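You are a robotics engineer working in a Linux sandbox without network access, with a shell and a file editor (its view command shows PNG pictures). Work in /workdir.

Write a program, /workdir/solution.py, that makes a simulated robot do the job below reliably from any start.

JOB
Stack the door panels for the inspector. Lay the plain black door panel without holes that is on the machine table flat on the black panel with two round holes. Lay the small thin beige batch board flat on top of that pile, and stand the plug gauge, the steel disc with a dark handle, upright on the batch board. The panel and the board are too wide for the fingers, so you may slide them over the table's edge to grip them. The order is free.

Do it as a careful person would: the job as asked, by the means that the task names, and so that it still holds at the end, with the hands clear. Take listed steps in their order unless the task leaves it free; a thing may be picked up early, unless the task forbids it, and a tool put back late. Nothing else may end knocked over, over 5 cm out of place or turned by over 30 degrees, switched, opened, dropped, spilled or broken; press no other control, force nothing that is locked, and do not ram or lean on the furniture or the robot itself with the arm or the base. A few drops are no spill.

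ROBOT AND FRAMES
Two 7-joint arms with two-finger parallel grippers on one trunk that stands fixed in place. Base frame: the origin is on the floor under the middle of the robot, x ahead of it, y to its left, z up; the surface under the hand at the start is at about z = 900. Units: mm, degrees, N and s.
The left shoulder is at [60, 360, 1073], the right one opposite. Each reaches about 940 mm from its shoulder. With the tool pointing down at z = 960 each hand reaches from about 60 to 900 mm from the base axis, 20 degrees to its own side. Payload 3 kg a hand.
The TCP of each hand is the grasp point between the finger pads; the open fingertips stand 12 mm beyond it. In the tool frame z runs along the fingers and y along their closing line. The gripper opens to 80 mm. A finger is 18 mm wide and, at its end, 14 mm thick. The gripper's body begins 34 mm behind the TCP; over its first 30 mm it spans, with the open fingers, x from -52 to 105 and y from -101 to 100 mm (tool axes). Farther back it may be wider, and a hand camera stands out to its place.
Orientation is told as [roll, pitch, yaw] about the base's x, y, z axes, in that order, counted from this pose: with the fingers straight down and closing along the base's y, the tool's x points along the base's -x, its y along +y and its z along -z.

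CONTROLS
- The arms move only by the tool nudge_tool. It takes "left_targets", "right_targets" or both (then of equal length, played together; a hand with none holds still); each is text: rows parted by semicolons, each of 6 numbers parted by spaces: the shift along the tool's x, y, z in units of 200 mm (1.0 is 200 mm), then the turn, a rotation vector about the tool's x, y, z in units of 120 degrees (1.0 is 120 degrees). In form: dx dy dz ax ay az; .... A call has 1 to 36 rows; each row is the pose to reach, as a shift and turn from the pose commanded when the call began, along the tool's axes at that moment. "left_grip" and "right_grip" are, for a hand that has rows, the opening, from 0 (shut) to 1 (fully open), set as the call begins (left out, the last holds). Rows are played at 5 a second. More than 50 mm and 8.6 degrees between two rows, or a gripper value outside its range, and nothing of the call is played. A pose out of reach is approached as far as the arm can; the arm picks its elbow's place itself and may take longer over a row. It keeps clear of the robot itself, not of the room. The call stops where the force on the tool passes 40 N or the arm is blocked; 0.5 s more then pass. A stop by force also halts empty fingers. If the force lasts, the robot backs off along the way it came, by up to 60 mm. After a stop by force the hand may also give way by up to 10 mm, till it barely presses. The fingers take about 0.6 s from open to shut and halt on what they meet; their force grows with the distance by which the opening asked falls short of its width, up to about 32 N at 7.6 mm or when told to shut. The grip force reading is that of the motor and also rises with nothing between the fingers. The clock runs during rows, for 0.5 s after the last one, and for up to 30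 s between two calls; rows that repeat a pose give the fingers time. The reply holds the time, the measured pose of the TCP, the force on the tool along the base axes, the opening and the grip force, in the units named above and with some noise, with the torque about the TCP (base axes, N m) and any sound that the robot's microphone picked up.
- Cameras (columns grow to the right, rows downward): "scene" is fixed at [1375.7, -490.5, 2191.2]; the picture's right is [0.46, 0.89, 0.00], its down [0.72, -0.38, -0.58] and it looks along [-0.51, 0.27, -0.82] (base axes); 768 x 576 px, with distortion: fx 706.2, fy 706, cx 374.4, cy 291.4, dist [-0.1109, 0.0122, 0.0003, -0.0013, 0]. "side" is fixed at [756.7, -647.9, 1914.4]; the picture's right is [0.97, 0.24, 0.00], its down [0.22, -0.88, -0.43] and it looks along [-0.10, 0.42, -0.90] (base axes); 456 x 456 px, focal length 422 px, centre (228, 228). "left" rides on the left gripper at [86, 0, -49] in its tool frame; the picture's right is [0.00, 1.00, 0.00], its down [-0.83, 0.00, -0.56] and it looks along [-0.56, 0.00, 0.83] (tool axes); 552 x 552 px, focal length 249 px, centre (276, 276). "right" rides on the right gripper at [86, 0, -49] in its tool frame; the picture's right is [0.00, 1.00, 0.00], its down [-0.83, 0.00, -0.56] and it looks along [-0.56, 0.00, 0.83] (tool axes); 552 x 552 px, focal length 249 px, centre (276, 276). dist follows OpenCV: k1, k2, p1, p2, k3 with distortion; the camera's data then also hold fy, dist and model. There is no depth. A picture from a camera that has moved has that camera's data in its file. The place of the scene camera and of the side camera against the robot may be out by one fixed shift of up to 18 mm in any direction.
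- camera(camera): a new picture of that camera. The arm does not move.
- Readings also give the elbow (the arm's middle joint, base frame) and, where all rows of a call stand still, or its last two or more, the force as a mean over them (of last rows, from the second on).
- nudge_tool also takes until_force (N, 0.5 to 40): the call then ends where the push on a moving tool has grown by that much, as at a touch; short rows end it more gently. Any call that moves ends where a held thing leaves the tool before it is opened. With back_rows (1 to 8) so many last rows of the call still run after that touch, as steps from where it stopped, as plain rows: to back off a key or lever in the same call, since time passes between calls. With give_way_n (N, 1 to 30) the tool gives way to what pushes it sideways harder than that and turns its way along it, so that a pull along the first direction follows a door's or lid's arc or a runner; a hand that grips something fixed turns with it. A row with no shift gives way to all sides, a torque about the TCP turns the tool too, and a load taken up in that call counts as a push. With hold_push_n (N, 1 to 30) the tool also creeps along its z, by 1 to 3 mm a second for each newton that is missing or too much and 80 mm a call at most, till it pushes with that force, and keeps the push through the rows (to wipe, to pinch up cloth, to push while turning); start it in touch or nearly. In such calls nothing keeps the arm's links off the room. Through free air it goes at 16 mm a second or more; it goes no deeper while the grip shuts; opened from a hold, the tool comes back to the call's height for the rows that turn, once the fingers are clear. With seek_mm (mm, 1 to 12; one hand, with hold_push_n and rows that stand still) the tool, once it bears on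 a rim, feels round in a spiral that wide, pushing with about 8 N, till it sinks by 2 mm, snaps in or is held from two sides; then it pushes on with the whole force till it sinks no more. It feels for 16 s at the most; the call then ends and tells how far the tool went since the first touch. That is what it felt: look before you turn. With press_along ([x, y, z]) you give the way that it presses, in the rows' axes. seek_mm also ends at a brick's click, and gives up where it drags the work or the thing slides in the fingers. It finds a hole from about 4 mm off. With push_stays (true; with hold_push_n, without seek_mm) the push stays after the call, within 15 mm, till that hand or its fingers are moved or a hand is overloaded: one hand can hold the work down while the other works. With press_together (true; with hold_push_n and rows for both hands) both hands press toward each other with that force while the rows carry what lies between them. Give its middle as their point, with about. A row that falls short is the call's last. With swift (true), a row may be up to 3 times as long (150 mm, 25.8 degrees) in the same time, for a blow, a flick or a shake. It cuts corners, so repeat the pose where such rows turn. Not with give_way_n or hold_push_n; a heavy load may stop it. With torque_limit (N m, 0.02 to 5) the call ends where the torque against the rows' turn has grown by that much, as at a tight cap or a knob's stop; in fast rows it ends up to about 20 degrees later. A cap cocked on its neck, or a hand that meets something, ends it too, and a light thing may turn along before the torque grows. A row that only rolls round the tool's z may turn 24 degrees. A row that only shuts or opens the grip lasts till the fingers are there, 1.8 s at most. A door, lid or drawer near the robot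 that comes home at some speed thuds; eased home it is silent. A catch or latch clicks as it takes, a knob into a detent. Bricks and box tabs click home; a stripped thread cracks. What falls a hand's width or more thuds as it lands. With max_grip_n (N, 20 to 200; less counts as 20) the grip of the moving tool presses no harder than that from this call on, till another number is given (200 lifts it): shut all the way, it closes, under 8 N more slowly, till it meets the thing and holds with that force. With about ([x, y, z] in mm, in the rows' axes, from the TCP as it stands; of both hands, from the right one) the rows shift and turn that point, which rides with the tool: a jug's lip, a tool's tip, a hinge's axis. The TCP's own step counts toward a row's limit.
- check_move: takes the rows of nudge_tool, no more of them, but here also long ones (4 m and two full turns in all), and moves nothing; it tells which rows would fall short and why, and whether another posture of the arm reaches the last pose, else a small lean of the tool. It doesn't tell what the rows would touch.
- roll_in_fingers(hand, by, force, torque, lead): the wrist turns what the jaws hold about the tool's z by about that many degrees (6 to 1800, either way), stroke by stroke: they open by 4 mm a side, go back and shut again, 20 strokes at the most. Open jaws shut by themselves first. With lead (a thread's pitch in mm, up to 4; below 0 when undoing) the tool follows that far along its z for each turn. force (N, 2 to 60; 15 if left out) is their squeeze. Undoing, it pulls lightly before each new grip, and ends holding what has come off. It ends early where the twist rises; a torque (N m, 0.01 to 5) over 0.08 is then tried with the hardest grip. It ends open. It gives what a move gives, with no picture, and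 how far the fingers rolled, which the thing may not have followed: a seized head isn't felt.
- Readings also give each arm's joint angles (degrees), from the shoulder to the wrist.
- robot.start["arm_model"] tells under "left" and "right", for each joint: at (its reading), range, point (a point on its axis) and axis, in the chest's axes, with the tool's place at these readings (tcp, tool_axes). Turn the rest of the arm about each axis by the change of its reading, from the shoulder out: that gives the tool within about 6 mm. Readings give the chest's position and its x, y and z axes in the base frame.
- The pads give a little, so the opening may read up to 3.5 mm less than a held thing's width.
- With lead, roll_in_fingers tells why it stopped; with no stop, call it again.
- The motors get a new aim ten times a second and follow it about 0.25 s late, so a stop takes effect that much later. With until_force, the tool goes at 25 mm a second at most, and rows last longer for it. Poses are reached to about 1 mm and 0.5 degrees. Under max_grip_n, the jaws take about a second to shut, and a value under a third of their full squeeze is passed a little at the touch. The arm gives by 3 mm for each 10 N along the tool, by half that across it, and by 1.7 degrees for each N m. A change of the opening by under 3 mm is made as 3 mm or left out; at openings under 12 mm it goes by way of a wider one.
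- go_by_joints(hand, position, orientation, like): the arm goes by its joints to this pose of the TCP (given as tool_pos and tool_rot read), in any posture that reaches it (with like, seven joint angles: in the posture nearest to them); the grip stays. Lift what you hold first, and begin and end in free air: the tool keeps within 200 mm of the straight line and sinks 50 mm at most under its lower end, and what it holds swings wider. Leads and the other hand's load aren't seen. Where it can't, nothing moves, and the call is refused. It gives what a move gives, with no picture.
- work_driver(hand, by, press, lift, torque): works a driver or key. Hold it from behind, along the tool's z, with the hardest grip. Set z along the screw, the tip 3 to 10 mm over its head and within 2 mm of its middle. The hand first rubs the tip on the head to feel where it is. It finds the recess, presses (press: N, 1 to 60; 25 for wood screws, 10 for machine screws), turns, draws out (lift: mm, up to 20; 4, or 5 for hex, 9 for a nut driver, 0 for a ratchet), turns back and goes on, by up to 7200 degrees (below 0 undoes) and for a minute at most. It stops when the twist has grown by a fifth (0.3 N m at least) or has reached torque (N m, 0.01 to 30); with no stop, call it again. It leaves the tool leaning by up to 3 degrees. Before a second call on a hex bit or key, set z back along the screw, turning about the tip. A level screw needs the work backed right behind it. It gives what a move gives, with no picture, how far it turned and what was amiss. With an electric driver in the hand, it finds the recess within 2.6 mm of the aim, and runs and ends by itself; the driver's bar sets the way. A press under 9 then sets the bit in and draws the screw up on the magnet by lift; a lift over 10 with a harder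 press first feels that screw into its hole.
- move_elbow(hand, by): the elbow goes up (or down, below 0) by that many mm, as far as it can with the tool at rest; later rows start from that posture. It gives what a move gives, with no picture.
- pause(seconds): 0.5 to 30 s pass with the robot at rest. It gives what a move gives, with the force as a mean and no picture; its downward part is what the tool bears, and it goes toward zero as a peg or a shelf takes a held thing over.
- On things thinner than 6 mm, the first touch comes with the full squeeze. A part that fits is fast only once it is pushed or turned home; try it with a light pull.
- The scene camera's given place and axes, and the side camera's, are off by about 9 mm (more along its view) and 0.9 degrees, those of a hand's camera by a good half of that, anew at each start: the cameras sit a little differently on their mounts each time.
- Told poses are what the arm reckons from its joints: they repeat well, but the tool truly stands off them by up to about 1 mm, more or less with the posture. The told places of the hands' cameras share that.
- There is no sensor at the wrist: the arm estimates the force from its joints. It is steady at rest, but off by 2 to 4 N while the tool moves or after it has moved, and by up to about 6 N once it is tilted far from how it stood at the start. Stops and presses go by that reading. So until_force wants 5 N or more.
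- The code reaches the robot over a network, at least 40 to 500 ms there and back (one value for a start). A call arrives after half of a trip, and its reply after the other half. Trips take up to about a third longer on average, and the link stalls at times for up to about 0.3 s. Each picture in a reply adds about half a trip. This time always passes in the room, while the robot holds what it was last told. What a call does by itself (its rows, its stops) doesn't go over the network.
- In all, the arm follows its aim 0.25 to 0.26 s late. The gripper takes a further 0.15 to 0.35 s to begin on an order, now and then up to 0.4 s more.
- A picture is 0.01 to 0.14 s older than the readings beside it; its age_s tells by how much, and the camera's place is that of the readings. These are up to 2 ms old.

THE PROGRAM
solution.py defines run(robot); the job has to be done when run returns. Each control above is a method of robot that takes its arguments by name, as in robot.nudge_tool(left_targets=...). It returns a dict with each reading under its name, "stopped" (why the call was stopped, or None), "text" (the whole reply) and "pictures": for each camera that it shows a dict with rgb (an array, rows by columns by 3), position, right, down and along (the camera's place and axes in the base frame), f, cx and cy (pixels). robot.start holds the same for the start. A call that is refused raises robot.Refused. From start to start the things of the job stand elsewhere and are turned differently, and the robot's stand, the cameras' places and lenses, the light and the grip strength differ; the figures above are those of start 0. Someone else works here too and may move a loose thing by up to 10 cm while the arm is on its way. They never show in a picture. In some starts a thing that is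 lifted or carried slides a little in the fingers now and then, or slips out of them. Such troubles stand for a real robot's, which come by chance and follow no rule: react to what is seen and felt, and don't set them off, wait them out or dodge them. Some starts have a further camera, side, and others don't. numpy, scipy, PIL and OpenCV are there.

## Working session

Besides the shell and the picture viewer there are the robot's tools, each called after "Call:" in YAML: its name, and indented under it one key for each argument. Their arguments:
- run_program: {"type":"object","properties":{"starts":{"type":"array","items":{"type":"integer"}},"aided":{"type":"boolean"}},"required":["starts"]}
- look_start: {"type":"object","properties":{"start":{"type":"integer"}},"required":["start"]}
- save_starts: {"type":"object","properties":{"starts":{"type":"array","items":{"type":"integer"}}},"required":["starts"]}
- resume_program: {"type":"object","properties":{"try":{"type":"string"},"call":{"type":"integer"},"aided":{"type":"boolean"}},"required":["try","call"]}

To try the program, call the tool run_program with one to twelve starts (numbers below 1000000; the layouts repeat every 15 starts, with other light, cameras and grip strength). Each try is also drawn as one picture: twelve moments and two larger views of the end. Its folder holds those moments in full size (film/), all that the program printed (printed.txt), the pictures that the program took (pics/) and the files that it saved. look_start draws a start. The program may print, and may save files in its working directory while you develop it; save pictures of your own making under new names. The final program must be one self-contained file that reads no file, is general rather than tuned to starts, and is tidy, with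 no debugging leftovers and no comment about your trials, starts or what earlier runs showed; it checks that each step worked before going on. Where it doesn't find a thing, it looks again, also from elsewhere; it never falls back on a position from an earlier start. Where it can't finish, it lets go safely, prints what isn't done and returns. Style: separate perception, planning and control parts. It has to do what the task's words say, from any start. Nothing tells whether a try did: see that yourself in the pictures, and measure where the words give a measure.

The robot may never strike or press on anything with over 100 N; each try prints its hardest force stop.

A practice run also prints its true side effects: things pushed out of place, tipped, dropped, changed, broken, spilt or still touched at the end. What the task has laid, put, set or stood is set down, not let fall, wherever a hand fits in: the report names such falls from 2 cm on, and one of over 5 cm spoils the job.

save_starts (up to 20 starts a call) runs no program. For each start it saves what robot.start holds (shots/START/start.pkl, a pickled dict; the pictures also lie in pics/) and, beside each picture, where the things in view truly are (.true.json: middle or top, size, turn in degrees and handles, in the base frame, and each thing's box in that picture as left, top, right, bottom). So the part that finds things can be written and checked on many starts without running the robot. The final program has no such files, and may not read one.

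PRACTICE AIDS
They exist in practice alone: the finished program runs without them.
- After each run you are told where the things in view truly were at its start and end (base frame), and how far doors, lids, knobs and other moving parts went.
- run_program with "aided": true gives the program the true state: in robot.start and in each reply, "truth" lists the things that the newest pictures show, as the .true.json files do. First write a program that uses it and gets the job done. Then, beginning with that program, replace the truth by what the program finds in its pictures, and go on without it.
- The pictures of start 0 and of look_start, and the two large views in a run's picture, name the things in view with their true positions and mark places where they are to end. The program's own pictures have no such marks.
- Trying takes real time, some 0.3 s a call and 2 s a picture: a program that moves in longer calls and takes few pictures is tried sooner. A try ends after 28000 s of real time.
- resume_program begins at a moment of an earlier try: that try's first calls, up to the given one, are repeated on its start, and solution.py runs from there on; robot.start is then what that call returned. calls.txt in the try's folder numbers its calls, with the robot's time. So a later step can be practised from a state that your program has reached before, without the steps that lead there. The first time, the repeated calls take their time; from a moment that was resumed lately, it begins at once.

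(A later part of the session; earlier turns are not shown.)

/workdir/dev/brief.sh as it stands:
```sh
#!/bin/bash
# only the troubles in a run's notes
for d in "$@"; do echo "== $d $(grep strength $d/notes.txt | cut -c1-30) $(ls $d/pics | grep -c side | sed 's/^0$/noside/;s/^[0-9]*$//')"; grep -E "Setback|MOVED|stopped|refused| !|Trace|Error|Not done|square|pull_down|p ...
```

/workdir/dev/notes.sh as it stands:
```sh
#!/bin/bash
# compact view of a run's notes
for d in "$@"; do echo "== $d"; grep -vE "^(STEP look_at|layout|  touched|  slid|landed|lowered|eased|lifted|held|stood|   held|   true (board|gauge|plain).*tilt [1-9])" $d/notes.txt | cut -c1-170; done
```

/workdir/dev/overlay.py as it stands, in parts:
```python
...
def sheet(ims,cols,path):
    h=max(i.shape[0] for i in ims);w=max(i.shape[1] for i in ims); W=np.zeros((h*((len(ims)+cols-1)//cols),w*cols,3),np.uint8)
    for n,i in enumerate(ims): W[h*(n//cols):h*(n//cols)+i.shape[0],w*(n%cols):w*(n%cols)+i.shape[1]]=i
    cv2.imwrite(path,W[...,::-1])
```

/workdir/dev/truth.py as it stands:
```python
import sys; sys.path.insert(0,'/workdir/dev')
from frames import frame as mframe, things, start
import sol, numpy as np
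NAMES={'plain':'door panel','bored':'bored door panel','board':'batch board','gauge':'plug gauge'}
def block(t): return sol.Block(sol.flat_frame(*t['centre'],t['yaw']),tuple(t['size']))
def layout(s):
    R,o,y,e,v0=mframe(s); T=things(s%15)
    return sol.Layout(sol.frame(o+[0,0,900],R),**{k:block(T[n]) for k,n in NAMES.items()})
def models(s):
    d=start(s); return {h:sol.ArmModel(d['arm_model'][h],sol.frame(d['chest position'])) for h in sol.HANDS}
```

Call:
run_program:
  starts: [105,106,107,108,109,110,112,114,115,117,119,103]
  aided: true

```text
start 105: the program ran to its end; ended at 382 s after 221 calls; force stops 0; side effects: none; picture: runs/029_start105/film.png
truly, at the start (base frame, mm): door panel middle [654.0, 456.0, 909.0], turned -112.0 degrees; bored door panel middle [662.0, -10.0, 909.0], turned 102.0 degrees; batch board middle [756.0, -522.0, 903.0], turned -113.0 degrees; plug gauge middle [852.0, -103.0, 938.0], turned -107.0 degrees; first cup bit middle [696.0, 603.0, 1102.0], turned to 0.0 degrees (shut 0.0, open 360.0); first boring head middle [694.0, 603.0, 1290.0], slid to -0.0 (shut 0.0, open 192.0); second cup bit middle [696.0, 359.0, 1102.0], turned to 0.0 degrees (shut 0.0, open 360.0); wood chip middle [701.0, 723.0, 902.0], turned -60.0 degrees; second boring head middle [694.0, 359.0, 1290.0], slid to -0.0 (shut 0.0, open 192.0); second depth wheel middle [650.0, 359.0, 1398.0], turned to 180.0 degrees (shut 0.0, open 180.0); wood chip middle [753.0, 727.0, 902.0], turned -70.0 degrees
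truly, at the end (base frame, mm): door panel middle [663.0, -9.0, 927.0], turned -78.0 degrees; bored door panel middle [663.0, -10.0, 909.0], turned 102.0 degrees; batch board middle [661.0, -9.0, 936.0], turned -88.0 degrees; plug gauge middle [660.0, -10.0, 977.0], turned 153.0 degrees
truly, parts that move: first cup bit turns from 0 (shut) to 360 (open) degrees: 0 at the start, 0 to 0 on the way, 0 at the end; first boring head slides from 0 (shut) to 192 (open) mm: -0 at the start, -0 to -0 on the way, -0 at the end; second cup bit turns from 0 (shut) to 360 (open) degrees: 0 at the start, 0 to 0 on the way, 0 at the end; second boring head slides from 0 (shut) to 192 (open) mm: -0 at the start, -0 to -0 on the way, -0 at the end; second depth wheel turns from 0 (shut) to 180 (open) degrees: 180 at the start, 180 to 180 on the way, 180 at the end; hinge arm turns from 0 (shut) to 100 (open) degrees: -0 at the start, -0 to -0 on the way, -0 at the end; hinge arm turns from 0 (shut) to 100 (open) degrees: -0 at the start, -0 to -0 on the way, -0 at the end; hinge arm turns from 0 (shut) to 100 (open) degrees: -0 at the start, -0 to -0 on the way, -0 at the end
END calls 237 real 486 steps 15 setbacks 0 Done: the pile is stacked and the hands are clear.

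start 106: the program ran to its end; ended at 436 s after 217 calls; force stops 0; side effects: none; picture: runs/029_start106/film.png
truly, at the start (base frame, mm): door panel middle [714.0, -177.0, 909.0], turned 116.0 degrees; bored door panel middle [351.0, -622.0, 909.0], turned 14.0 degrees; batch board middle [4.0, -779.0, 903.0], turned 175.0 degrees; plug gauge middle [557.0, -447.0, 938.0], turned 28.0 degrees; second cup bit middle [675.0, -238.0, 1102.0], turned to 0.0 degrees (shut 0.0, open 360.0); second boring head middle [674.0, -237.0, 1290.0], slid to -0.0 (shut 0.0, open 192.0); first cup bit middle [847.0, -65.0, 1102.0], turned to 0.0 degrees (shut 0.0, open 360.0); second depth wheel middle [642.0, -205.0, 1398.0], turned to 180.0 degrees (shut 0.0, open 180.0); first boring head middle [846.0, -64.0, 1290.0], slid to -0.0 (shut 0.0, open 192.0)
truly, at the end (base frame, mm): door panel middle [354.0, -628.0, 927.0], turned -166.0 degrees; bored door panel middle [351.0, -622.0, 909.0], turned 14.0 degrees; batch board middle [354.0, -628.0, 936.0], turned -156.0 degrees; plug gauge middle [356.0, -630.0, 977.0], turned 9.0 degrees
truly, parts that move: second cup bit turns from 0 (shut) to 360 (open) degrees: 0 at the start, 0 to 0 on the way, 0 at the end; second boring head slides from 0 (shut) to 192 (open) mm: -0 at the start, -0 to -0 on the way, -0 at the end; first cup bit turns from 0 (shut) to 360 (open) degrees: 0 at the start, 0 to 0 on the way, 0 at the end; second depth wheel turns from 0 (shut) to 180 (open) degrees: 180 at the start, 180 to 180 on the way, 180 at the end; first boring head slides from 0 (shut) to 192 (open) mm: -0 at the start, -0 to -0 on the way, -0 at the end; bore button slides from 0 (shut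) to 5 (open) mm: -0 at the start, -0 to -0 on the way, -0 at the end; motor start button slides from 0 (shut) to 5 (open) mm: -0 at the start, -0 to -0 on the way, -0 at the end; motor stop button slides from 0 (shut) to 5 (open) mm: -0 at the start, -0 to -0 on the way, -0 at the end
END calls 233 real 567 steps 15 setbacks 0 Done: the pile is stacked and the hands are clear.

start 107: the program ran to its end; ended at 591 s after 410 calls; force stops 0; side effects: plug gauge tipped; picture: runs/029_start107/film.png
truly, at the start (base frame, mm): door panel middle [266.0, 658.0, 909.0], turned 57.0 degrees; bored door panel middle [562.0, 377.0, 909.0], turned 133.0 degrees; batch board middle [887.0, 117.0, 903.0], turned 89.0 degrees; plug gauge middle [774.0, 687.0, 938.0], turned -2.0 degrees; second cup bit middle [203.0, 710.0, 1102.0], turned to 0.0 degrees (shut 0.0, open 360.0); second boring head middle [202.0, 709.0, 1290.0], slid to -0.0 (shut 0.0, open 192.0); second depth wheel middle [170.0, 678.0, 1398.0], turned to 180.0 degrees (shut 0.0, open 180.0)
truly, at the end (base frame, mm): door panel middle [564.0, 382.0, 927.0], turned 136.0 degrees; bored door panel middle [562.0, 377.0, 909.0], turned 133.0 degrees; batch board middle [563.0, 384.0, 936.0], turned 126.0 degrees; plug gauge middle [785.0, 566.0, 915.0], turned 29.0 degrees; first boring head middle [29.0, 882.0, 1290.0], slid to -0.0 (shut 0.0, open 192.0); first cup bit middle [30.0, 883.0, 1102.0], turned to 0.0 degrees (shut 0.0, open 360.0); second depth wheel middle [170.0, 678.0, 1398.0], turned to 180.0 degrees (shut 0.0, open 180.0); second boring head middle [202.0, 709.0, 1290.0], slid to -0.0 (shut 0.0, open 192.0); second cup bit middle [203.0, 710.0, 1102.0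], turned to 0.0 degrees (shut 0.0, open 360.0)
truly, parts that move: second cup bit turns from 0 (shut) to 360 (open) degrees: 0 at the start, 0 to 0 on the way, 0 at the end; second boring head slides from 0 (shut) to 192 (open) mm: -0 at the start, -0 to -0 on the way, -0 at the end; second depth wheel turns from 0 (shut) to 180 (open) degrees: 180 at the start, 180 to 180 on the way, 180 at the end; first cup bit turns from 0 (shut) to 360 (open) degrees: 0 at the start, 0 to 0 on the way, 0 at the end; first boring head slides from 0 (shut) to 192 (open) mm: -0 at the start, -0 to -0 on the way, -0 at the end; bore button slides from 0 (shut) to 5 (open) mm: -0 at the start, -0 to -0 on the way, -0 at the end; motor start button slides from 0 (shut) to 5 (open) mm: -0 at the start, -0 to -0 on the way, -0 at the end; motor stop button slides from 0 (shut) to 5 (open) mm: -0 at the start, -0 to -0 on the way, -0 at the end
END calls 432 real 842 steps 71 setbacks 48 Not done: the plug gauge is not seen on the batch board.

start 108: the program ran to its end; ended at 417 s after 211 calls; force stops 3, the hardest at 40 N; side effects: none; picture: runs/029_start108/film.png
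truly, at the start (base frame, mm): door panel middle [741.0, -124.0, 909.0], turned 74.0 degrees; bored door panel middle [383.0, -453.0, 909.0], turned -141.0 degrees; batch board middle [91.0, -632.0, 903.0], turned -62.0 degrees; plug gauge middle [444.0, -701.0, 938.0], turned 50.0 degrees; second cup bit middle [710.0, -132.0, 1102.0], turned to 0.0 degrees (shut 0.0, open 360.0); second boring head middle [709.0, -131.0, 1290.0], slid to -0.0 (shut 0.0, open 192.0); second depth wheel middle [678.0, -99.0, 1398.0], turned to 180.0 degrees (shut 0.0, open 180.0); motor stop button middle [604.0, -816.0, 1085.0], slid to -0.0 (shut 0.0, open 5.0); first head switch middle [547.0, -865.0, 1085.0], turned to 90.0 degrees (shut 0.0, open 90.0); motor start button middle [653.0, -766.0, 1085.0], slid to -0.0 (shut 0.0, open 5.0); bore button middle [706.0, -713.0, 1085.0], slid to -0.0 (shut 0.0, open 5.0); emergency stop button middle [398.0, -992.0, 1090.0], slid to 0.0 (shut 0.0, open 12.0); mains switch middle [413.0, -1000.0, 1175.0], turned to 90.0 degrees (shut 0.0, open 90.0); first cup bit middle [883.0, 41.0, 1102.0], turned to 0.0 degrees (shut 0.0, open 360.0); first boring head middle [882.0, 42.0, 1290.0], slid to -0.0 (shut 0.0, open 192.0)
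truly, at the end (base frame, mm): door panel middle [385.0, -458.0, 927.0], turned -141.0 degrees; bored door panel middle [382.0, -453.0, 909.0], turned -141.0 degrees; batch board middle [383.0, -460.0, 936.0], turned -141.0 degrees; plug gauge middle [383.0, -459.0, 977.0], turned 89.0 degrees
truly, parts that move: second cup bit turns from 0 (shut) to 360 (open) degrees: 0 at the start, 0 to 0 on the way, 0 at the end; second boring head slides from 0 (shut) to 192 (open) mm: -0 at the start, -0 to -0 on the way, -0 at the end; second depth wheel turns from 0 (shut) to 180 (open) degrees: 180 at the start, 180 to 180 on the way, 180 at the end; motor stop button slides from 0 (shut) to 5 (open) mm: -0 at the start, -0 to -0 on the way, -0 at the end; first head switch turns from 0 (shut) to 90 (open) degrees: 90 at the start, 90 to 90 on the way, 90 at the end; motor start button slides from 0 (shut) to 5 (open) mm: -0 at the start, -0 to -0 on the way, -0 at the end; bore button slides from 0 (shut) to 5 (open) mm: -0 at the start, -0 to -0 on the way, -0 at the end; emergency stop button slides from 0 (shut) to 12 (open) mm: 0 at the start, 0 to 0 on the way, 0 at the end
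END calls 227 real 547 steps 15 setbacks 0 Done: the pile is stacked and the hands are clear.

start 109: the program ran to its end; ended at 384 s after 216 calls; force stops 1, the hardest at 40 N; side effects: none; picture: runs/029_start109/film.png
truly, at the start (base frame, mm): door panel middle [726.0, -235.0, 909.0], turned 105.0 degrees; bored door panel middle [370.0, -606.0, 909.0], turned -150.0 degrees; batch board middle [166.0, -804.0, 903.0], turned 139.0 degrees; plug gauge middle [697.0, -812.0, 938.0], turned 89.0 degrees; second cup bit middle [746.0, -238.0, 1102.0], turned to 0.0 degrees (shut 0.0, open 360.0); second boring head middle [745.0, -237.0, 1290.0], slid to -0.0 (shut 0.0, open 192.0); first boring head middle [917.0, -64.0, 1290.0], slid to -0.0 (shut 0.0, open 192.0)
truly, at the end (base frame, mm): door panel middle [373.0, -612.0, 927.0], turned -150.0 degrees; bored door panel middle [370.0, -606.0, 909.0], turned -150.0 degrees; batch board middle [373.0, -613.0, 936.0], turned -150.0 degrees; plug gauge middle [372.0, -613.0, 977.0], turned 149.0 degrees
truly, parts that move: second cup bit turns from 0 (shut) to 360 (open) degrees: 0 at the start, 0 to 0 on the way, 0 at the end; second boring head slides from 0 (shut) to 192 (open) mm: -0 at the start, -0 to -0 on the way, -0 at the end; first boring head slides from 0 (shut) to 192 (open) mm: -0 at the start, -0 to -0 on the way, -0 at the end; hinge arm turns from 0 (shut) to 100 (open) degrees: -0 at the start, -0 to -0 on the way, -0 at the end; emergency stop button slides from 0 (shut) to 12 (open) mm: 0 at the start, 0 to 0 on the way, 0 at the end; drill head switch turns from 0 (shut) to 90 (open) degrees: 0 at the start, 0 to 0 on the way, 0 at the end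; second head switch turns from 0 (shut) to 90 (open) degrees: 90 at the start, 90 to 90 on the way, 90 at the end; first head switch turns from 0 (shut) to 90 (open) degrees: 90 at the start, 90 to 90 on the way, 90 at the end
END calls 232 real 524 steps 16 setbacks 0 Done: the pile is stacked and the hands are clear.

start 110: the program ran to its end; ended at 459 s after 213 calls; force stops 1, the hardest at 40 N; side effects: none; picture: runs/029_start110/film.png
truly, at the start (base frame, mm): door panel middle [597.0, 369.0, 909.0], turned -101.0 degrees; bored door panel middle [666.0, -156.0, 909.0], turned 108.0 degrees; batch board middle [611.0, -535.0, 903.0], turned -173.0 degrees; plug gauge middle [904.0, 195.0, 938.0], turned 90.0 degrees; second cup bit middle [646.0, 409.0, 1102.0], turned to 0.0 degrees (shut 0.0, open 360.0)
truly, at the end (base frame, mm): door panel middle [662.0, -155.0, 927.0], turned -68.0 degrees; bored door panel middle [667.0, -156.0, 909.0], turned 108.0 degrees; batch board middle [663.0, -153.0, 936.0], turned -68.0 degrees; plug gauge middle [663.0, -152.0, 977.0], turned 50.0 degrees
truly, parts that move: second cup bit turns from 0 (shut) to 360 (open) degrees: 0 at the start, 0 to 0 on the way, 0 at the end; second boring head slides from 0 (shut) to 192 (open) mm: -0 at the start, -0 to -0 on the way, -0 at the end; second depth wheel turns from 0 (shut) to 180 (open) degrees: 180 at the start, 180 to 180 on the way, 180 at the end; first cup bit turns from 0 (shut) to 360 (open) degrees: 0 at the start, 0 to 0 on the way, 0 at the end; first boring head slides from 0 (shut) to 192 (open) mm: -0 at the start, -0 to -0 on the way, -0 at the end; hinge arm turns from 0 (shut) to 100 (open) degrees: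 -0 at the start, -0 to -0 on the way, -0 at the end; bore button slides from 0 (shut) to 5 (open) mm: -0 at the start, -0 to -0 on the way, -0 at the end; motor start button slides from 0 (shut) to 5 (open) mm: -0 at the start, -0 to -0 on the way, -0 at the end
END calls 229 real 575 steps 16 setbacks 0 Done: the pile is stacked and the hands are clear.

start 112: the program ran to its end; ended at 316 s after 183 calls; force stops 0; side effects: none; picture: runs/029_start112/film.png
truly, at the start (base frame, mm): door panel middle [827.0, -116.0, 909.0], turned -166.0 degrees; bored door panel middle [465.0, -590.0, 909.0], turned -141.0 degrees; batch board middle [188.0, -706.0, 903.0], turned 155.0 degrees; plug gauge middle [665.0, -417.0, 938.0], turned -20.0 degrees
truly, at the end (base frame, mm): door panel middle [468.0, -594.0, 927.0], turned -144.0 degrees; bored door panel middle [465.0, -591.0, 909.0], turned -141.0 degrees; batch board middle [468.0, -593.0, 936.0], turned -144.0 degrees; plug gauge middle [469.0, -593.0, 977.0], turned -19.0 degrees
truly, parts that move: mains switch turns from 0 (shut) to 90 (open) degrees: 90 at the start, 90 to 90 on the way, 90 at the end; emergency stop button slides from 0 (shut) to 12 (open) mm: 0 at the start, 0 to 0 on the way, 0 at the end; counter reset button slides from 0 (shut) to 5 (open) mm: -0 at the start, -0 to -0 on the way, -0 at the end; motor start button slides from 0 (shut) to 5 (open) mm: -0 at the start, -0 to -0 on the way, -0 at the end; bore button slides from 0 (shut) to 5 (open) mm: -0 at the start, -0 to -0 on the way, -0 at the end; motor stop button slides from 0 (shut) to 5 (open) mm: -0 at the start, -0 to -0 on the way, -0 at the end; first head switch turns from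 0 (shut) to 90 (open) degrees: 90 at the start, 90 to 90 on the way, 90 at the end; second head switch turns from 0 (shut) to 90 (open) degrees: 90 at the start, 90 to 90 on the way, 90 at the end
END calls 199 real 456 steps 16 setbacks 0 Done: the pile is stacked and the hands are clear.

start 114: the program ran to its end; ended at 430 s after 229 calls; force stops 0; side effects: none; picture: runs/029_start114/film.png
truly, at the start (base frame, mm): door panel middle [569.0, 236.0, 909.0], turned -115.0 degrees; bored door panel middle [579.0, -190.0, 909.0], turned -96.0 degrees; batch board middle [522.0, -554.0, 903.0], turned 40.0 degrees; plug gauge middle [820.0, -275.0, 938.0], turned -150.0 degrees; second cup bit middle [596.0, 309.0, 1102.0], turned to 0.0 degrees (shut 0.0, open 360.0); second boring head middle [594.0, 309.0, 1290.0], slid to -0.0 (shut 0.0, open 192.0); bore button middle [1004.0, -105.0, 1085.0], slid to -0.0 (shut 0.0, open 5.0); second depth wheel middle [550.0, 309.0, 1398.0], turned to 180.0 degrees (shut 0.0, open 180.0); motor start button middle [1004.0, -180.0, 1085.0], slid to -0.0 (shut 0.0, open 5.0)
truly, at the end (base frame, mm): door panel middle [582.0, -190.0, 927.0], turned -96.0 degrees; bored door panel middle [572.0, -189.0, 909.0], turned -96.0 degrees; batch board middle [583.0, -191.0, 936.0], turned 83.0 degrees; plug gauge middle [583.0, -192.0, 977.0], turned -116.0 degrees; door panel middle [24.0, 1175.0, 1052.0], turned 1.0 degrees
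truly, parts that move: second cup bit turns from 0 (shut) to 360 (open) degrees: 0 at the start, 0 to 0 on the way, 0 at the end; second boring head slides from 0 (shut) to 192 (open) mm: -0 at the start, -0 to -0 on the way, -0 at the end; bore button slides from 0 (shut) to 5 (open) mm: -0 at the start, -0 to -0 on the way, -0 at the end; second depth wheel turns from 0 (shut) to 180 (open) degrees: 180 at the start, 180 to 180 on the way, 180 at the end; motor start button slides from 0 (shut) to 5 (open) mm: -0 at the start, -0 to -0 on the way, -0 at the end; first boring head slides from 0 (shut) to 192 (open) mm: -0 at the start, -0 to -0 on the way, -0 at the end; first depth wheel turns from 0 (shut) to 180 (open) degrees: 180 at the start, 180 to 180 on the way, 180 at the end; first cup bit turns from 0 (shut) to 360 (open) degrees: 0 at the start, 0 to 0 on the way, 0 at the end
END calls 246 real 533 steps 18 setbacks 1 Done: the pile is stacked and the hands are clear.

start 115: the program ran to its end; ended at 351 s after 195 calls; force stops 1, the hardest at 40 N; side effects: none; picture: runs/029_start115/film.png
truly, at the start (base frame, mm): door panel middle [609.0, 604.0, 909.0], turned -88.0 degrees; bored door panel middle [605.0, -56.0, 909.0], turned -50.0 degrees; batch board middle [507.0, -390.0, 903.0], turned 25.0 degrees; plug gauge middle [870.0, 188.0, 938.0], turned -5.0 degrees; bore button middle [1004.0, 195.0, 1085.0], slid to -0.0 (shut 0.0, open 5.0); motor start button middle [1004.0, 120.0, 1085.0], slid to -0.0 (shut 0.0, open 5.0); second boring head middle [594.0, 609.0, 1290.0], slid to -0.0 (shut 0.0, open 192.0); second cup bit middle [596.0, 609.0, 1102.0], turned to 0.0 degrees (shut 0.0, open 360.0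); counter reset button middle [1004.0, 50.0, 1175.0], slid to -0.0 (shut 0.0, open 5.0); hinge arm middle [747.0, -529.0, 940.0], turned to -0.0 degrees (shut 0.0, open 100.0); motor stop button middle [1004.0, 50.0, 1085.0], slid to -0.0 (shut 0.0, open 5.0); emergency stop button middle [983.0, -220.0, 1090.0], slid to 0.0 (shut 0.0, open 12.0); cup hinge middle [765.0, -528.0, 910.0], turned -88.0 degrees; second depth wheel middle [550.0, 609.0, 1398.0], turned to 180.0 degrees (shut 0.0, open 180.0); mains switch middle [1000.0, -215.0, 1175.0], turned to 90.0 degrees (shut 0.0, open 90.0); air valve lever middle [987.0, -342.0, 1120.0], turned to 90.0 degrees (shut 0.0, open 90.0)
truly, at the end (base frame, mm): door panel middle [603.0, -54.0, 927.0], turned 130.0 degrees; bored door panel middle [604.0, -57.0, 909.0], turned -50.0 degrees; batch board middle [600.0, -53.0, 936.0], turned -59.0 degrees; plug gauge middle [599.0, -55.0, 977.0], turned -85.0 degrees
truly, parts that move: bore button slides from 0 (shut) to 5 (open) mm: -0 at the start, -0 to -0 on the way, -0 at the end; motor start button slides from 0 (shut) to 5 (open) mm: -0 at the start, -0 to -0 on the way, -0 at the end; second boring head slides from 0 (shut) to 192 (open) mm: -0 at the start, -0 to -0 on the way, -0 at the end; second cup bit turns from 0 (shut) to 360 (open) degrees: 0 at the start, 0 to 0 on the way, 0 at the end; counter reset button slides from 0 (shut) to 5 (open) mm: -0 at the start, -0 to -0 on the way, -0 at the end; hinge arm turns from 0 (shut) to 100 (open) degrees: -0 at the start, -0 to -0 on the way, -0 at the end; motor stop button slides from 0 (shut) to 5 (open) mm: -0 at the start, -0 to -0 on the way, -0 at the end; emergency stop button slides from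 0 (shut) to 12 (open) mm: 0 at the start, 0 to 0 on the way, 0 at the end
END calls 211 real 457 steps 15 setbacks 0 Done: the pile is stacked and the hands are clear.

start 117: the program ran to its end; ended at 989 s after 473 calls; force stops 1, the hardest at 40 N; side effects: none; picture: runs/029_start117/film.png
truly, at the start (base frame, mm): door panel middle [478.0, 446.0, 909.0], turned -58.0 degrees; bored door panel middle [443.0, 24.0, 909.0], turned 95.0 degrees; batch board middle [401.0, -260.0, 903.0], turned -8.0 degrees; plug gauge middle [864.0, -26.0, 938.0], turned 11.0 degrees; second cup bit middle [496.0, 509.0, 1102.0], turned to 0.0 degrees (shut 0.0, open 360.0); second boring head middle [494.0, 509.0, 1290.0], slid to -0.0 (shut 0.0, open 192.0); mains switch middle [900.0, -315.0, 1175.0], turned to 90.0 degrees (shut 0.0, open 90.0); emergency stop button middle [883.0, -320.0, 1090.0], slid to 0.0 (shut 0.0, open 12.0); drill head switch middle [899.0, -245.0, 1085.0], turned to 0.0 degrees (shut 0.0, open 90.0); second head switch middle [899.0, -185.0, 1085.0], turned to 90.0 degrees (shut 0.0, open 90.0); first head switch middle [899.0, -125.0, 1085.0], turned to 90.0 degrees (shut 0.0, open 90.0); second depth wheel middle [450.0, 509.0, 1398.0], turned to 180.0 degrees (shut 0.0, open 180.0); counter reset button middle [904.0, -50.0, 1175.0], slid to -0.0 (shut 0.0, open 5.0); bore button middle [904.0, 95.0, 1085.0], slid to -0.0 (shut 0.0, open 5.0); motor stop button middle [904.0, -50.0, 1085.0], slid to -0.0 (shut 0.0, open 5.0); air valve lever middle [887.0, -442.0, 1120.0], turned to 90.0 degrees (shut 0.0, open 90.0)
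truly, at the end (base frame, mm): door panel middle [455.0, 26.0, 927.0], turned 95.0 degrees; bored door panel middle [428.0, 23.0, 909.0], turned 95.0 degrees; batch board middle [454.0, 26.0, 936.0], turned 95.0 degrees; plug gauge middle [452.0, 26.0, 977.0], turned -110.0 degrees
truly, parts that move: second cup bit turns from 0 (shut) to 360 (open) degrees: 0 at the start, 0 to 0 on the way, 0 at the end; second boring head slides from 0 (shut) to 192 (open) mm: -0 at the start, -0 to -0 on the way, -0 at the end; mains switch turns from 0 (shut) to 90 (open) degrees: 90 at the start, 90 to 90 on the way, 90 at the end; emergency stop button slides from 0 (shut) to 12 (open) mm: 0 at the start, 0 to 0 on the way, 0 at the end; drill head switch turns from 0 (shut) to 90 (open) degrees: 0 at the start, 0 to 0 on the way, 0 at the end; second head switch turns from 0 (shut) to 90 (open) degrees: 90 at the start, 90 to 90 on the way, 90 at the end; first head switch turns from 0 (shut) to 90 (open) degrees: 90 at the start, 90 to 90 on the way, 90 at the end; second depth wheel turns from 0 (shut) to 180 (open) degrees: 180 at the start, 180 to 180 on the way, 180 at the end
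END calls 519 real 1098 steps 45 setbacks 0 Done: the pile is stacked and the hands are clear.

start 119: the program ran to its end; ended at 383 s after 209 calls; force stops 1, the hardest at 40 N; side effects: none; picture: runs/029_start119/film.png
truly, at the start (base frame, mm): door panel middle [476.0, 319.0, 909.0], turned -24.0 degrees; bored door panel middle [720.0, -277.0, 909.0], turned 179.0 degrees; batch board middle [413.0, -411.0, 903.0], turned 67.0 degrees; plug gauge middle [602.0, 8.0, 938.0], turned 39.0 degrees; second cup bit middle [496.0, 309.0, 1102.0], turned to 0.0 degrees (shut 0.0, open 360.0); second boring head middle [494.0, 309.0, 1290.0], slid to -0.0 (shut 0.0, open 192.0); second depth wheel middle [449.0, 309.0, 1398.0], turned to 180.0 degrees (shut 0.0, open 180.0); emergency stop button middle [883.0, -520.0, 1090.0], slid to 0.0 (shut 0.0, open 12.0); drill head switch middle [899.0, -445.0, 1085.0], turned to 0.0 degrees (shut 0.0, open 90.0); second head switch middle [899.0, -385.0, 1085.0], turned to 90.0 degrees (shut 0.0, open 90.0); mains switch middle [900.0, -515.0, 1175.0], turned to 90.0 degrees (shut 0.0, open 90.0); first head switch middle [899.0, -325.0, 1085.0], turned to 90.0 degrees (shut 0.0, open 90.0)
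truly, at the end (base frame, mm): door panel middle [725.0, -277.0, 927.0], turned -176.0 degrees; bored door panel middle [720.0, -278.0, 909.0], turned 179.0 degrees; batch board middle [725.0, -278.0, 936.0], turned 14.0 degrees; plug gauge middle [724.0, -278.0, 977.0], turned 39.0 degrees
truly, parts that move: second cup bit turns from 0 (shut) to 360 (open) degrees: 0 at the start, 0 to 0 on the way, 0 at the end; second boring head slides from 0 (shut) to 192 (open) mm: -0 at the start, -0 to -0 on the way, -0 at the end; second depth wheel turns from 0 (shut) to 180 (open) degrees: 180 at the start, 180 to 180 on the way, 180 at the end; emergency stop button slides from 0 (shut) to 12 (open) mm: 0 at the start, 0 to 0 on the way, 0 at the end; drill head switch turns from 0 (shut) to 90 (open) degrees: 0 at the start, 0 to 0 on the way, 0 at the end; second head switch turns from 0 (shut) to 90 (open) degrees: 90 at the start, 90 to 90 on the way, 90 at the end; mains switch turns from 0 (shut) to 90 (open) degrees: 90 at the start, 90 to 90 on the way, 90 at the end; first head switch turns from 0 (shut) to 90 (open) degrees: 90 at the start, 90 to 90 on the way, 90 at the end
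END calls 227 real 515 steps 16 setbacks 0 Done: the pile is stacked and the hands are clear.

start 103: the program ran to its end; ended at 365 s after 200 calls; force stops 0; side effects: none; picture: runs/029_start103/film.png
truly, at the start (base frame, mm): door panel middle [623.0, 341.0, 909.0], turned 129.0 degrees; bored door panel middle [647.0, -95.0, 909.0], turned 83.0 degrees; batch board middle [610.0, -415.0, 903.0], turned -125.0 degrees; plug gauge middle [905.0, -206.0, 938.0], turned 82.0 degrees; second cup bit middle [646.0, 359.0, 1102.0], turned to 0.0 degrees (shut 0.0, open 360.0); second boring head middle [644.0, 359.0, 1290.0], slid to -0.0 (shut 0.0, open 192.0)
truly, at the end (base frame, mm): door panel middle [644.0, -95.0, 927.0], turned 83.0 degrees; bored door panel middle [647.0, -95.0, 909.0], turned 83.0 degrees; batch board middle [645.0, -93.0, 936.0], turned -107.0 degrees; plug gauge middle [646.0, -92.0, 977.0], turned 22.0 degrees
truly, parts that move: second cup bit turns from 0 (shut) to 360 (open) degrees: 0 at the start, 0 to 0 on the way, 0 at the end; second boring head slides from 0 (shut) to 192 (open) mm: -0 at the start, -0 to -0 on the way, -0 at the end; first boring head slides from 0 (shut) to 192 (open) mm: -0 at the start, -0 to -0 on the way, -0 at the end; air valve lever turns from 0 (shut) to 90 (open) degrees: 90 at the start, 90 to 90 on the way, 90 at the end; first head switch turns from 0 (shut) to 90 (open) degrees: 90 at the start, 90 to 90 on the way, 90 at the end; second head switch turns from 0 (shut) to 90 (open) degrees: 90 at the start, 90 to 90 on the way, 90 at the end; counter reset button slides from 0 (shut) to 5 (open) mm: -0 at the start, -0 to -0 on the way, -0 at the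 end; motor stop button slides from 0 (shut) to 5 (open) mm: -0 at the start, -0 to -0 on the way, -0 at the end
END calls 214 real 454 steps 13 setbacks 0 Done: the pile is stacked and the hands are clear.
```

```bash
cd /workdir; dev/notes.sh runs/029_start107 | awk '/fetch \(.gauge/{f=1} f' | head -24; grep -n "lifted\|held " runs/029_start107/notes.txt | tail -3; dev/brief.sh runs/029_start114; dev/notes.sh runs/029_start117 | awk '/transfer/{f=1} f' | head -40
```

```text
STEP fetch ('gauge',) 424.2
  transfer left {'pitch': 48, 'roll': 0, 'short': 0.0, 'below_top': 22.0} 29 44 13.3291015625
   [257] stopped in row 5 (left hand): the held thing left the tool; the commanded pose is now the measured one
Setback: the held thing has slipped out of the fingers.
   [260] see : gauge- [745, 588, 938, 0] err -40,22,24 0.0
STEP look_for ('gauge',) 453.5
   [273] see L: gauge+ [785, 566, 914, 116] tilt 96 err 0,0,-1 0.0
STEP look_for ('gauge',) 467.9
STEP look_for ('gauge',) 474.6
STEP fetch ('gauge',) 483.4
Setback: no way is found to move the plug gauge.
STEP fetch ('gauge',) 483.4
Setback: no way is found to move the plug gauge.
STEP fetch ('gauge',) 483.4
Setback: no way is found to move the plug gauge.
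STEP fetch ('gauge',) 483.4
Setback: no way is found to move the plug gauge.
STEP fetch ('gauge',) 483.4
Setback: no way is found to move the plug gauge.
STEP fetch ('gauge',) 483.4
Setback: no way is found to move the plug gauge.
STEP fetch ('gauge',) 483.4
Setback: no way is found to move the plug gauge.
STEP fetch ('gauge',) 483.4
62:lifted 20.7 23.8 [0.2, -0.4, -1.3]
63:   [257] stopped in row 5 (left hand): the held thing left the tool; the commanded pose is now the measured one
64:Setback: the held thing has slipped out of the fingers.
== runs/029_start114 strength [30.9, 31.5] 
STEP square ('plain',) 191.4
   [108] MOVED bored [578.0, -190.0, 909.0] -> [572.0, -189.0, 909.0] -96.0 -96.0 0
   [115] see L: bored* [580, -189, 909, -96] err 8,-0,0 -0.1 ! | plain* [583, -190, 927, 84] err 1,-0,0 -0.1
   [127] see R: bored* [580, -189, 909, -96] err 8,-0,0 -0.1 !
   [137] see R: bored* [580, -189, 909, -96] err 8,-0,0 -0.1 ! | board* [479, -598, 903, 15] err 1,1,0 0.1
   [147] see R: bored* [580, -189, 909, -96] err 8,-0,0 -0.1 !
   [156] see R: bored* [580, -189, 909, -96] err 8,-0,0 -0.1 ! | held board [585.0, -175.0, 1034.0] tilt 50
   [169] see R: bored* [580, -189, 909, -96] err 8,-0,0 -0.1 ! | board* [584, -191, 937, 83] err 1,0,1 -0.0
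   [182] see R: bored* [580, -189, 909, -96] err 8,-0,0 -0.1 !
   [185] stopped in row 4 (right hand): the held thing left the tool; the commanded pose is now the measured one
Setback: the held thing has slipped out of the fingers.
   [190] see : bored* [580, -189, 909, -96] err 8,-0,0 -0.1 ! | gauge+ [821, -271, 938, 0] err 2,3,0 0.0
   [194] see R: bored* [580, -189, 909, -96] err 8,-0,0 -0.2 ! | gauge* [820, -273, 938, 0] err 1,1,0 0.0
   [202] see R: bored* [580, -189, 909, -96] err 8,-0,0 -0.2 !
   [211] see R: bored* [580, -189, 909, -96] err 8,-0,0 -0.1 ! | held gauge [584.0, -192.0, 1013.0] tilt 0
   [220] see R: bored* [580, -189, 909, -96] err 8,-0,0 -0.1 ! | gauge* [584, -191, 978, -60] err 1,1,1 0.0
   [229] see : bored* [580, -189, 909, -96] err 8,-0,0 -0.1 !
  transfer left {'roll': -90, 'tilt': 50} 19 32 25.0
   [331] see L: held plain [437.0, 24.0, 1056.0] tilt 50
STEP look_for ('plain',) 728.4
   [347] see L: plain* [473, 26, 927, -85] err -0,0,0 0.4
STEP square ('plain',) 735.3
  stroke left leans 2 steps; goal [ 441.8   24.2 -264.7] cl 42 from thing [ 29. -40.  32.]
   [355] MOVED bored [443.0, 24.0, 909.0] -> [437.0, 24.0, 909.0] 95.0 95.0 0
STEP look_for ('plain',) 755.9
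   [361] see L: bored* [442, 24, 909, 95] err 6,0,0 0.3 ! | plain* [465, 27, 927, -85] err -0,-0,-0 0.1
STEP square ('plain',) 759.2
   [365] see L: bored* [442, 24, 909, 95] err 6,0,0 0.3 !
  stroke left leans 2 steps; goal [ 441.9   24.4 -264.7] cl 42 from thing [-49.   5.  32.]
   [368] MOVED bored [436.0, 24.0, 909.0] -> [428.0, 23.0, 909.0] 95.0 95.0 0
STEP look_for ('plain',) 778.5
   [374] see L: bored* [442, 24, 909, 95] err 14,1,0 0.3 ! | plain* [454, 26, 926, -85] err -1,0,-1 0.3
STEP fetch ('board',) 781.4
   [381] see L: bored* [442, 24, 909, 95] err 14,1,0 0.2 !
  stroke left presses 5 steps; goal [ 370.8 -259.8  -29.9] cl 26 from thing [ 0. -0. 15.]
STEP look_for ('board',) 810.9
   [391] see L: bored* [442, 24, 909, 95] err 14,1,0 0.2 ! | board* [370, -261, 903, -30] err -2,0,0 -0.1
STEP fetch ('board',) 814.7
  transfer left {'roll': -90, 'tilt': 50} 37 37 0.0
   [400] see L: bored* [442, 24, 909, 95] err 14,1,0 0.2 !
   [414] see L: bored* [442, 24, 909, 95] err 14,1,0 0.2 ! | held board [452.0, 41.0, 1033.0] tilt 50
STEP look_for ('board',) 888.9
   [431] see L: bored* [442, 24, 909, 95] err 14,1,0 0.2 ! | board* [453, 26, 936, 96] err -1,0,-0 0.6
STEP fetch ('gauge',) 898.2
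  transfer left {'pitch': 56, 'roll': 0, 'short': 0.0, 'below_top': 22.0} 25 46 0.0
   [442] see L: bored* [442, 24, 909, 95] err 14,1,0 0.2 !
   [453] see L: bored* [442, 24, 909, 95] err 14,1,0 0.2 ! | held gauge [453.0, 26.0, 1013.0] tilt 0
STEP look_for ('gauge',) 958.9
   [463] see L: bored* [442, 24, 909, 95] err 14,1,0 0.2 ! | gauge* [451, 26, 977, -120] err -1,-0,0 0.0
STEP retire  963.9
   [473] see : bored* [442, 24, 909, 95] err 14,1,0 0.2 !
Done: the pile is stacked and the hands are clear.
```

```bash
cd /workdir && grep -vE "^STEP look_for|^STEP fetch" runs/029_start117/notes.txt | awk '/transfer/{exit} 1' | cut -c1-130 | sed 's/ from thing / @/; s/ steps; goal//'; grep -A8 -m1 "transfer" runs/029_start117/notes.txt | cut -c1-120
```

```text
   machine [350. 450.   0.] 3174 None
   [0] see RL: bored* [443, 24, 909, 95] err -0,0,0 0.1 | plain* [478, 446, 909, 122] err 0,-0,0 -0.1 | board* [400, -260, 903, -8
STEP prepare  0.0
strength [32.9, 32.9]
   [29] see R: gauge* [865, -25, 938, 0] err 1,1,0 0.0
  stroke left leans 15 [377.2 536.4  47.9] cl 28 @[ 5. 50. 30.]
  slid -1.0 [ 4.4 -3.3  5.8] 79.8 [6.6, -2.0, 16.9]
   [53] see L: plain* [378, 534, 908, 123] err -2,-0,-1 0.6
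  stroke left leans 15 [375.4 488.9  48. ] cl 38 @[ 5. 50. 30.]
  slid -0.2 [2.9 2.6 5.6] 79.8 [2.7, 13.1, 22.4]
   [68] see L: plain* [377, 491, 908, 121] err -2,-0,-1 0.4
  stroke left leans 15 [374.4 535.9  48.1] cl 39 @[ 5. 50. 30.]
  slid -0.1 [ 3.3 -4.3  6. ] 78.8 [1.2, -4.3, 21.1]
   [83] see L: plain* [377, 533, 908, 122] err -2,0,-1 0.4
  stroke left pinches 1 [374.4 533.4  48.1] cl 23 @[-155.   35.   19.]
  slid 1.8 [-0.1 -0.2 -0.5] 49.7 [-2.8, 1.0, 0.4]
   [104] see L: plain* [375, 534, 908, 119] err -1,1,-1 -0.4
  stroke left pinches 2 [374.9 533.6  48.1] cl 20 @[-155.   35.   19.]
  slid 1.6 [-0.   0.4 -0.2] 50.0 [-1.0, -0.1, 1.1]
   [123] see L: plain* [372, 535, 908, 111] err -0,1,-1 -0.2
  stroke left pinches 1 [374.6 534.8  48.1] cl 26 @[155. -35.  19.]
   [132] stopped in row 5 (left hand): force at 40 N 
  slid 1.7 [-0.   0.1 -0.6] 49.7 [-0.4, 0.4, 0.6]
   [146] see L: plain* [373, 536, 908, 107] err -1,1,-1 -0.1
  stroke left pinches 1 [374.6 535.7  48.1] cl 18 @[-155.    0.   19.]
  slid 1.5 [-0.1  0.1 -0. ] 49.7 [-4.1, 0.6, 0.3]
   [168] see L: plain* [369, 535, 908, 103] err -1,-0,-1 0.4
  stroke left pinches 1 [374.6 534.5  48.1] cl 23 @[-155.    0.   19.]
  slid 1.6 [0.  0.4 0. ] 49.7 [-1.5, 0.8, -0.2]
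   [185] see L: plain* [367, 535, 908, 100] err -1,-0,-1 0.0
  stroke left leans 11 [374.9 534.6  48.1] cl 25 @[-46.   9.  36.]
  slid 0.8 [-1.4  1.   6. ] 79.1 [-12.8, 0.0, 21.3]
   [200] see L: plain* [373, 535, 909, 100] err -2,-1,-0 0.4
  stroke left leans 6 [391.7 625.5  75.1] cl 25 @[-5. 50. 30.]
  slid -0.7 [ 0.3 -0.4  6. ] 78.8 [-8.0, -2.8, 20.9]
   [219] see L: plain* [392, 625, 908, 100] err -2,0,-1 0.3
  stroke left leans 9 [383.6 580.2  60.1] cl 28 @[ 20. -46.  30.]
  slid 0.6 [0.4 1.6 6.3] 79.1 [-1.6, 2.9, 19.0]
   [232] see L: plain* [383, 581, 908, 99] err -2,0,-1 0.4
  stroke left leans 5 [391.7 626.4  75.1] cl 44 @[-5. 50. 30.]
  slid -0.4 [-0.  -3.1  5.9] 78.8 [-7.5, -8.2, 21.5]
   [245] see L: plain* [392, 624, 908, 99] err -2,1,-1 0.1
  stroke left leans 1 [391.8 623.8  75.1] cl 34 @[-20.  45.  32.]
  slid 0.2 [1.7 4.7 6. ] 79.8 [-1.7, 8.3, 16.3]
   [258] see L: plain* [394, 607, 908, 99] err -1,1,-1 -0.1
  stroke left pinches 3 [391.7 606.8  75.1] cl 9 @[-155.   35.   19.]
  slid 1.3 [-0.3  0.2 -0.7] 49.7 [0.5, 2.5, 1.2]
   [285] see L: plain* [391, 608, 908, 85] err -1,0,-1 0.1
  stroke left pinches 2 [391.9 608.2  75.1] cl 12 @[-155.    0.   18.]
  slid 1.3 [-1.7  0.2 -0.8] 49.7 [-2.4, 0.7, 0.7]
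   [303] see L: plain* [387, 609, 908, 77] err -1,0,-1 -0.0
  transfer left {'roll': -90, 'tilt': 50} 19 32 25.0
held 17.8 42.6 [-6.5, -0.4, 3.0]
lifted 17.8 43.1 [-3.1, 1.0, -9.1]
   [331] see L: held plain [437.0, 24.0, 1056.0] tilt 50
landed 17.8 [-0.1, 2.7, -7.5]
lowered 17.8 [-0.2, 5.4, -7.3]
eased [1.1, 4.3, -6.0]
STEP look_for ('plain',) 728.4
   [347] see L: plain* [473, 26, 927, -85] err -0,0,0 0.4
```

```bash
cd /workdir/dev && cat logview.py | head -20; python3 logview.py /workdir/runs/029_start107 250 258 "plug gauge" | cut -c1-200
```

```text
import sys,pickle,numpy as np
log=pickle.load(open(sys.argv[1]+'/log.pkl','rb')); a,b=int(sys.argv[2]),int(sys.argv[3]); n=-1
want=sys.argv[4] if len(sys.argv)>4 else None
for name,args,rep in log:
    if name=='expect':
        if a<=n<b: print('   expect',args)
        continue
    n+=1
    if not a<=n<=b: continue
    if rep is None: print(n,name,'REFUSED'); continue
    h=args.get('hand') or ('left' if 'left_targets' in args else 'right' if 'right_targets' in args else None)
    tr=[(t['centre'],t['yaw'],t['tilt']) for t in rep.get('truth',[]) if t['name']==want]
    if h is None: print(n,name,args,*tr); continue
    rows=args.get(h+'_targets','').count(';')+1
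    print(n,name[:5],h[0],rows if name[0]=='n' else np.round(args.get('like',0)).astype(int).tolist(),'t',rep['time_s'],'p',rep[h+'_tool_pos'],'r',np.round(rep[h+'_tool_rot']).astype(int).tolist(),'F',np.round(rep[h+'_force']).astype(int).tolist(),'w',rep[h+'_width'],*(tr if want else ['q',np.round(rep[h+'_joint angles']).astype(int).tolist()]),(rep['stopped'] or '')[:25])
250 nudge l 3 t 441.5 p [753.6, 653.6, 998.3] r [0, -42, 60] F [-1, 1, 1] w 80.0 ([774.0, 687.0, 938.0], -2.0, 0) 
251 camera {'camera': 'scene'} ([774.0, 687.0, 938.0], -2.0, 0)
252 camera {'camera': 'left'} ([774.0, 687.0, 938.0], -2.0, 0)
253 camera {'camera': 'side'} ([774.0, 687.0, 938.0], -2.0, 0)
   expect gauge
254 nudge l 12 t 445.7 p [771.7, 685.6, 954.2] r [0, -42, 60] F [-2, 0, 2] w 80.0 ([774.0, 687.0, 938.0], -2.0, 0) 
255 nudge l 7 t 448.5 p [771.6, 685.6, 954.6] r [0, -42, 60] F [-1, -1, 3] w 20.7 ([773.0, 687.0, 939.0], -2.0, 0) 
256 nudge l 4 t 449.9 p [759.5, 664.9, 986.8] r [0, -42, 60] F [0, 0, -1] w 20.7 ([761.0, 667.0, 971.0], -2.0, 0) 
   expect gauge
257 nudge l 9 t 451.5 p [744.5, 588.0, 1011.7] r [0, -42, 64] F [0, -1, 0] w 0.0 ([785.0, 566.0, 915.0], 29.0, 96) stopped in row 5 (left ha
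   expect gauge
258 nudge l 3 t 453.5 p [744.5, 587.8, 1011.7] r [0, -42, 64] F [0, 1, 1] w 80.0 ([785.0, 566.0, 915.0], 29.0, 96) 
```

```bash
cd /workdir && grep -E "stroke|transfer" runs/024_start12/notes.txt | head -8 | cut -c1-130; for r in runs/029_*; do echo -n "$(basename $r): "; awk '/stroke/{printf "%s%s ",substr($3,1,2),$4} /transfer/{printf "T%s(%s,%s) ",substr($2,1,1),$(NF-2),$NF+0} /square/{printf "SQ "}' $r/notes.txt | sed 's/\.[0-9]*)/)/g' | cut -c1-170; echo; done; cat dev/plantest.py | head -40
```

```text
  stroke left pinches 13 steps; goal [384.6 536.   60. ] cl 17 from thing [-50. -87.  19.]
  transfer left {'roll': -90, 'tilt': 50} 14 34 0.0
  stroke left leans 1 steps; goal [443.  24.  95.] cl 44 from thing [-29.  40.  32.]
  stroke left presses 5 steps; goal [ 370.3 -260.   -30. ] cl 21 from thing [15.  0. 15.]
  transfer left {'roll': -90, 'tilt': 50} 28 34 4.4
  transfer right {'pitch': 56, 'roll': 0, 'short': 0.0, 'below_top': 22.0} 36 48 0.0
  transfer left {'pitch': 56, 'roll': 0, 'short': 0.0, 'below_top': 22.0} 32 37 0.0
  transfer left {'pitch': 56, 'roll': 0, 'short': 0.0, 'below_top': 22.0} 33 44 0.0
029_start103: pi6 Tr(36,0) pr8 Tr(29,4) Tr(39,0) 

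029_start105: pi8 Tr(25,10) SQ pi1 pr11 Tr(28,4) Tr(46,0) 

029_start106: pi21 pi8 Tr(39,0) pr5 Tr(40,4) Tr(41,0) 

029_start107: le8 le10 pi14 Tl(37,32) SQ pi2 le9 pr14 Tl(45,4) Tl(29,13) 

029_start108: pi6 pi5 Tr(44,0) le8 Tr(6,0) Tr(34,0) 

029_start109: pi9 pi6 Tr(39,0) pr8 Tr(37,0) Tr(32,0) 

029_start110: pi4 Tl(26,35) SQ le2 pr5 Tr(24,0) Tl(39,0) 

029_start112: pi5 Tr(40,34) SQ pi5 pr7 Tr(23,0) Tr(48,0) 

029_start114: pi8 Tr(32,0) SQ pi3 pr5 Tr(37,0) Tr(47,0) Tr(40,0) 

029_start115: pi6 Tl(24,0) pr11 SQ pi1 Tl(27,4) Tl(47,0) 

029_start117: le15 le15 le15 pi1 pi2 pi1 pi1 pi1 le11 le6 le9 le5 le1 pi3 pi2 Tl(19,25) SQ le2 SQ le2 pr5 Tl(37,0) Tl(25,0) 

029_start119: le12 pi12 Tr(33,44) SQ pi5 pr14 Tr(25,4) Tr(49,0) 

import truth,sol,numpy as np,time,sys
from sol import *
def rested(s):
    rng=np.random.default_rng(0)
    L=truth.layout(s); M=truth.models(s); d=truth.start(s); Q={h:np.array(d[h+'_joint angles']) for h in HANDS}
    for h,o in (HANDS,HANDS[::-1]):
        Q[h]=rest_fits(Space(h,M[h],L,robot_balls(M[o],Q[o])))[0].postures[0]
    return L,M,Q
def spaces(L,M,Q): return {h:Space(h,M[h],L,robot_balls(M[o],Q[o])) for h,o in (HANDS,HANDS[::-1])}
def uv(L,p): return '(%.0f,%.0f,%.0f)'%(*apply(inverse(L.machine),(p[0],p[1],0))[:2],wrap(p[2]-L.inward))
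def stacked(L,name):
    sup=getattr(L,SUPPORTS[name]); th=getattr(L,name)
    return replace(L,**{name:Block(flat_frame(*sup.middle[:2],sup.top+th.size[2]/2-(2.4 if name=='board' else 0),sup.yaw),th.size)})
if __name__=='__main__':
  for s in map(int,sys.argv[1:]):
    L,M,Q=rested(s); rng=np.random.default_rng(0)
    for name in ('plain','board'):
        S=spaces(L,M,Q); t=time.time()
        ft=FlatTransfer(S,name,15 if name=='plain' else 5,rng); sl=Slide(L,name); msg='NONE'
        tr=ft.plan(ft.edge_places(sl)); t1=time.time()-t
        if tr:
            hd=heading_of(tr.put.course.steps[0][:3,2]); sp=ft.loaded(tr.pick.hand,tr.grip)
            msg='%s r%d t%d spot %s cl %.0f | lay head %.0f cost %.0f cl %.0f | carry %d cl %.0f | t1 %.1f | from %s'%(tr.pick.hand[0],tr.grip.roll,tr.grip.tilt,uv(L,tr.pick.course.place),tr.pick.clearance,wrap(hd-L.inward),tr.put.course.cost,tr.put.clearance,len(tr.way),sp.clearance(tr.way).min(),t1,uv(L,sl.start))
            L2=L; goal=tr.pick.course.place
            for k in range(5):
                sl=Slide(L2,name); S=spaces(L2,M,Q); st=[]
                way=sl.way(goal)
                if way is None: msg+=' NO WAY'; break
                st=sorted([f for h in HANDS for f in sl.strokes(S[h],way)],key=lambda f:f.cost)
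                for alt in ([] if st else sl.sidesteps(goal)):
                    st=sorted([f for h in HANDS for f in sl.strokes(S[h],alt)],key=lambda f:f.cost)
                    if st: msg+=' SIDE'; break
                if not st: msg+=' NO STROKE'; break
                f=st[0]; th=Block(f.course.legs['slide'][-1]@inverse(f.course.legs['touch'][0])@sl.thing.pose,sl.thing.size); L2=replace(L2,**{name:th})
                msg+=' > %s%d c%d %s'%(f.hand[0],round(np.degrees(np.arcsin(min(1,-f.course.steps[0][2,2])))),f.clearance,uv(L,place_of(th.pose)))
                if np.linalg.norm(th.middle[:2]-goal[:2])<1 and abs(wrap(th.yaw-goal[2],180))<2: break
        print(s,name,msg,'t %.1f'%(time.time()-t),flush=True)
        L=stacked(L,name)
    S=spaces(L,M,Q); t=time.time(); tr=GaugeTransfer(S,rng).plan()
    print(s,'gauge',tr and (tr.pick.hand,tr.grip,round(tr.pick.clearance),round(tr.put.clearance),len(tr.way)),'t %.1f'%(time.time()-t))
```

```bash
cd /workdir && python3 -c "
import cv2,glob,numpy as np
a=cv2.imread('runs/029_start117/pics/000_scene.png'); f=sorted(glob.glob('runs/029_start107/pics/*_scene.png'))[-1]; b=cv2.imread(f)
cv2.imwrite('out/sheet.png',np.hstack([a,b]))"
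```

```text
(no output)
```

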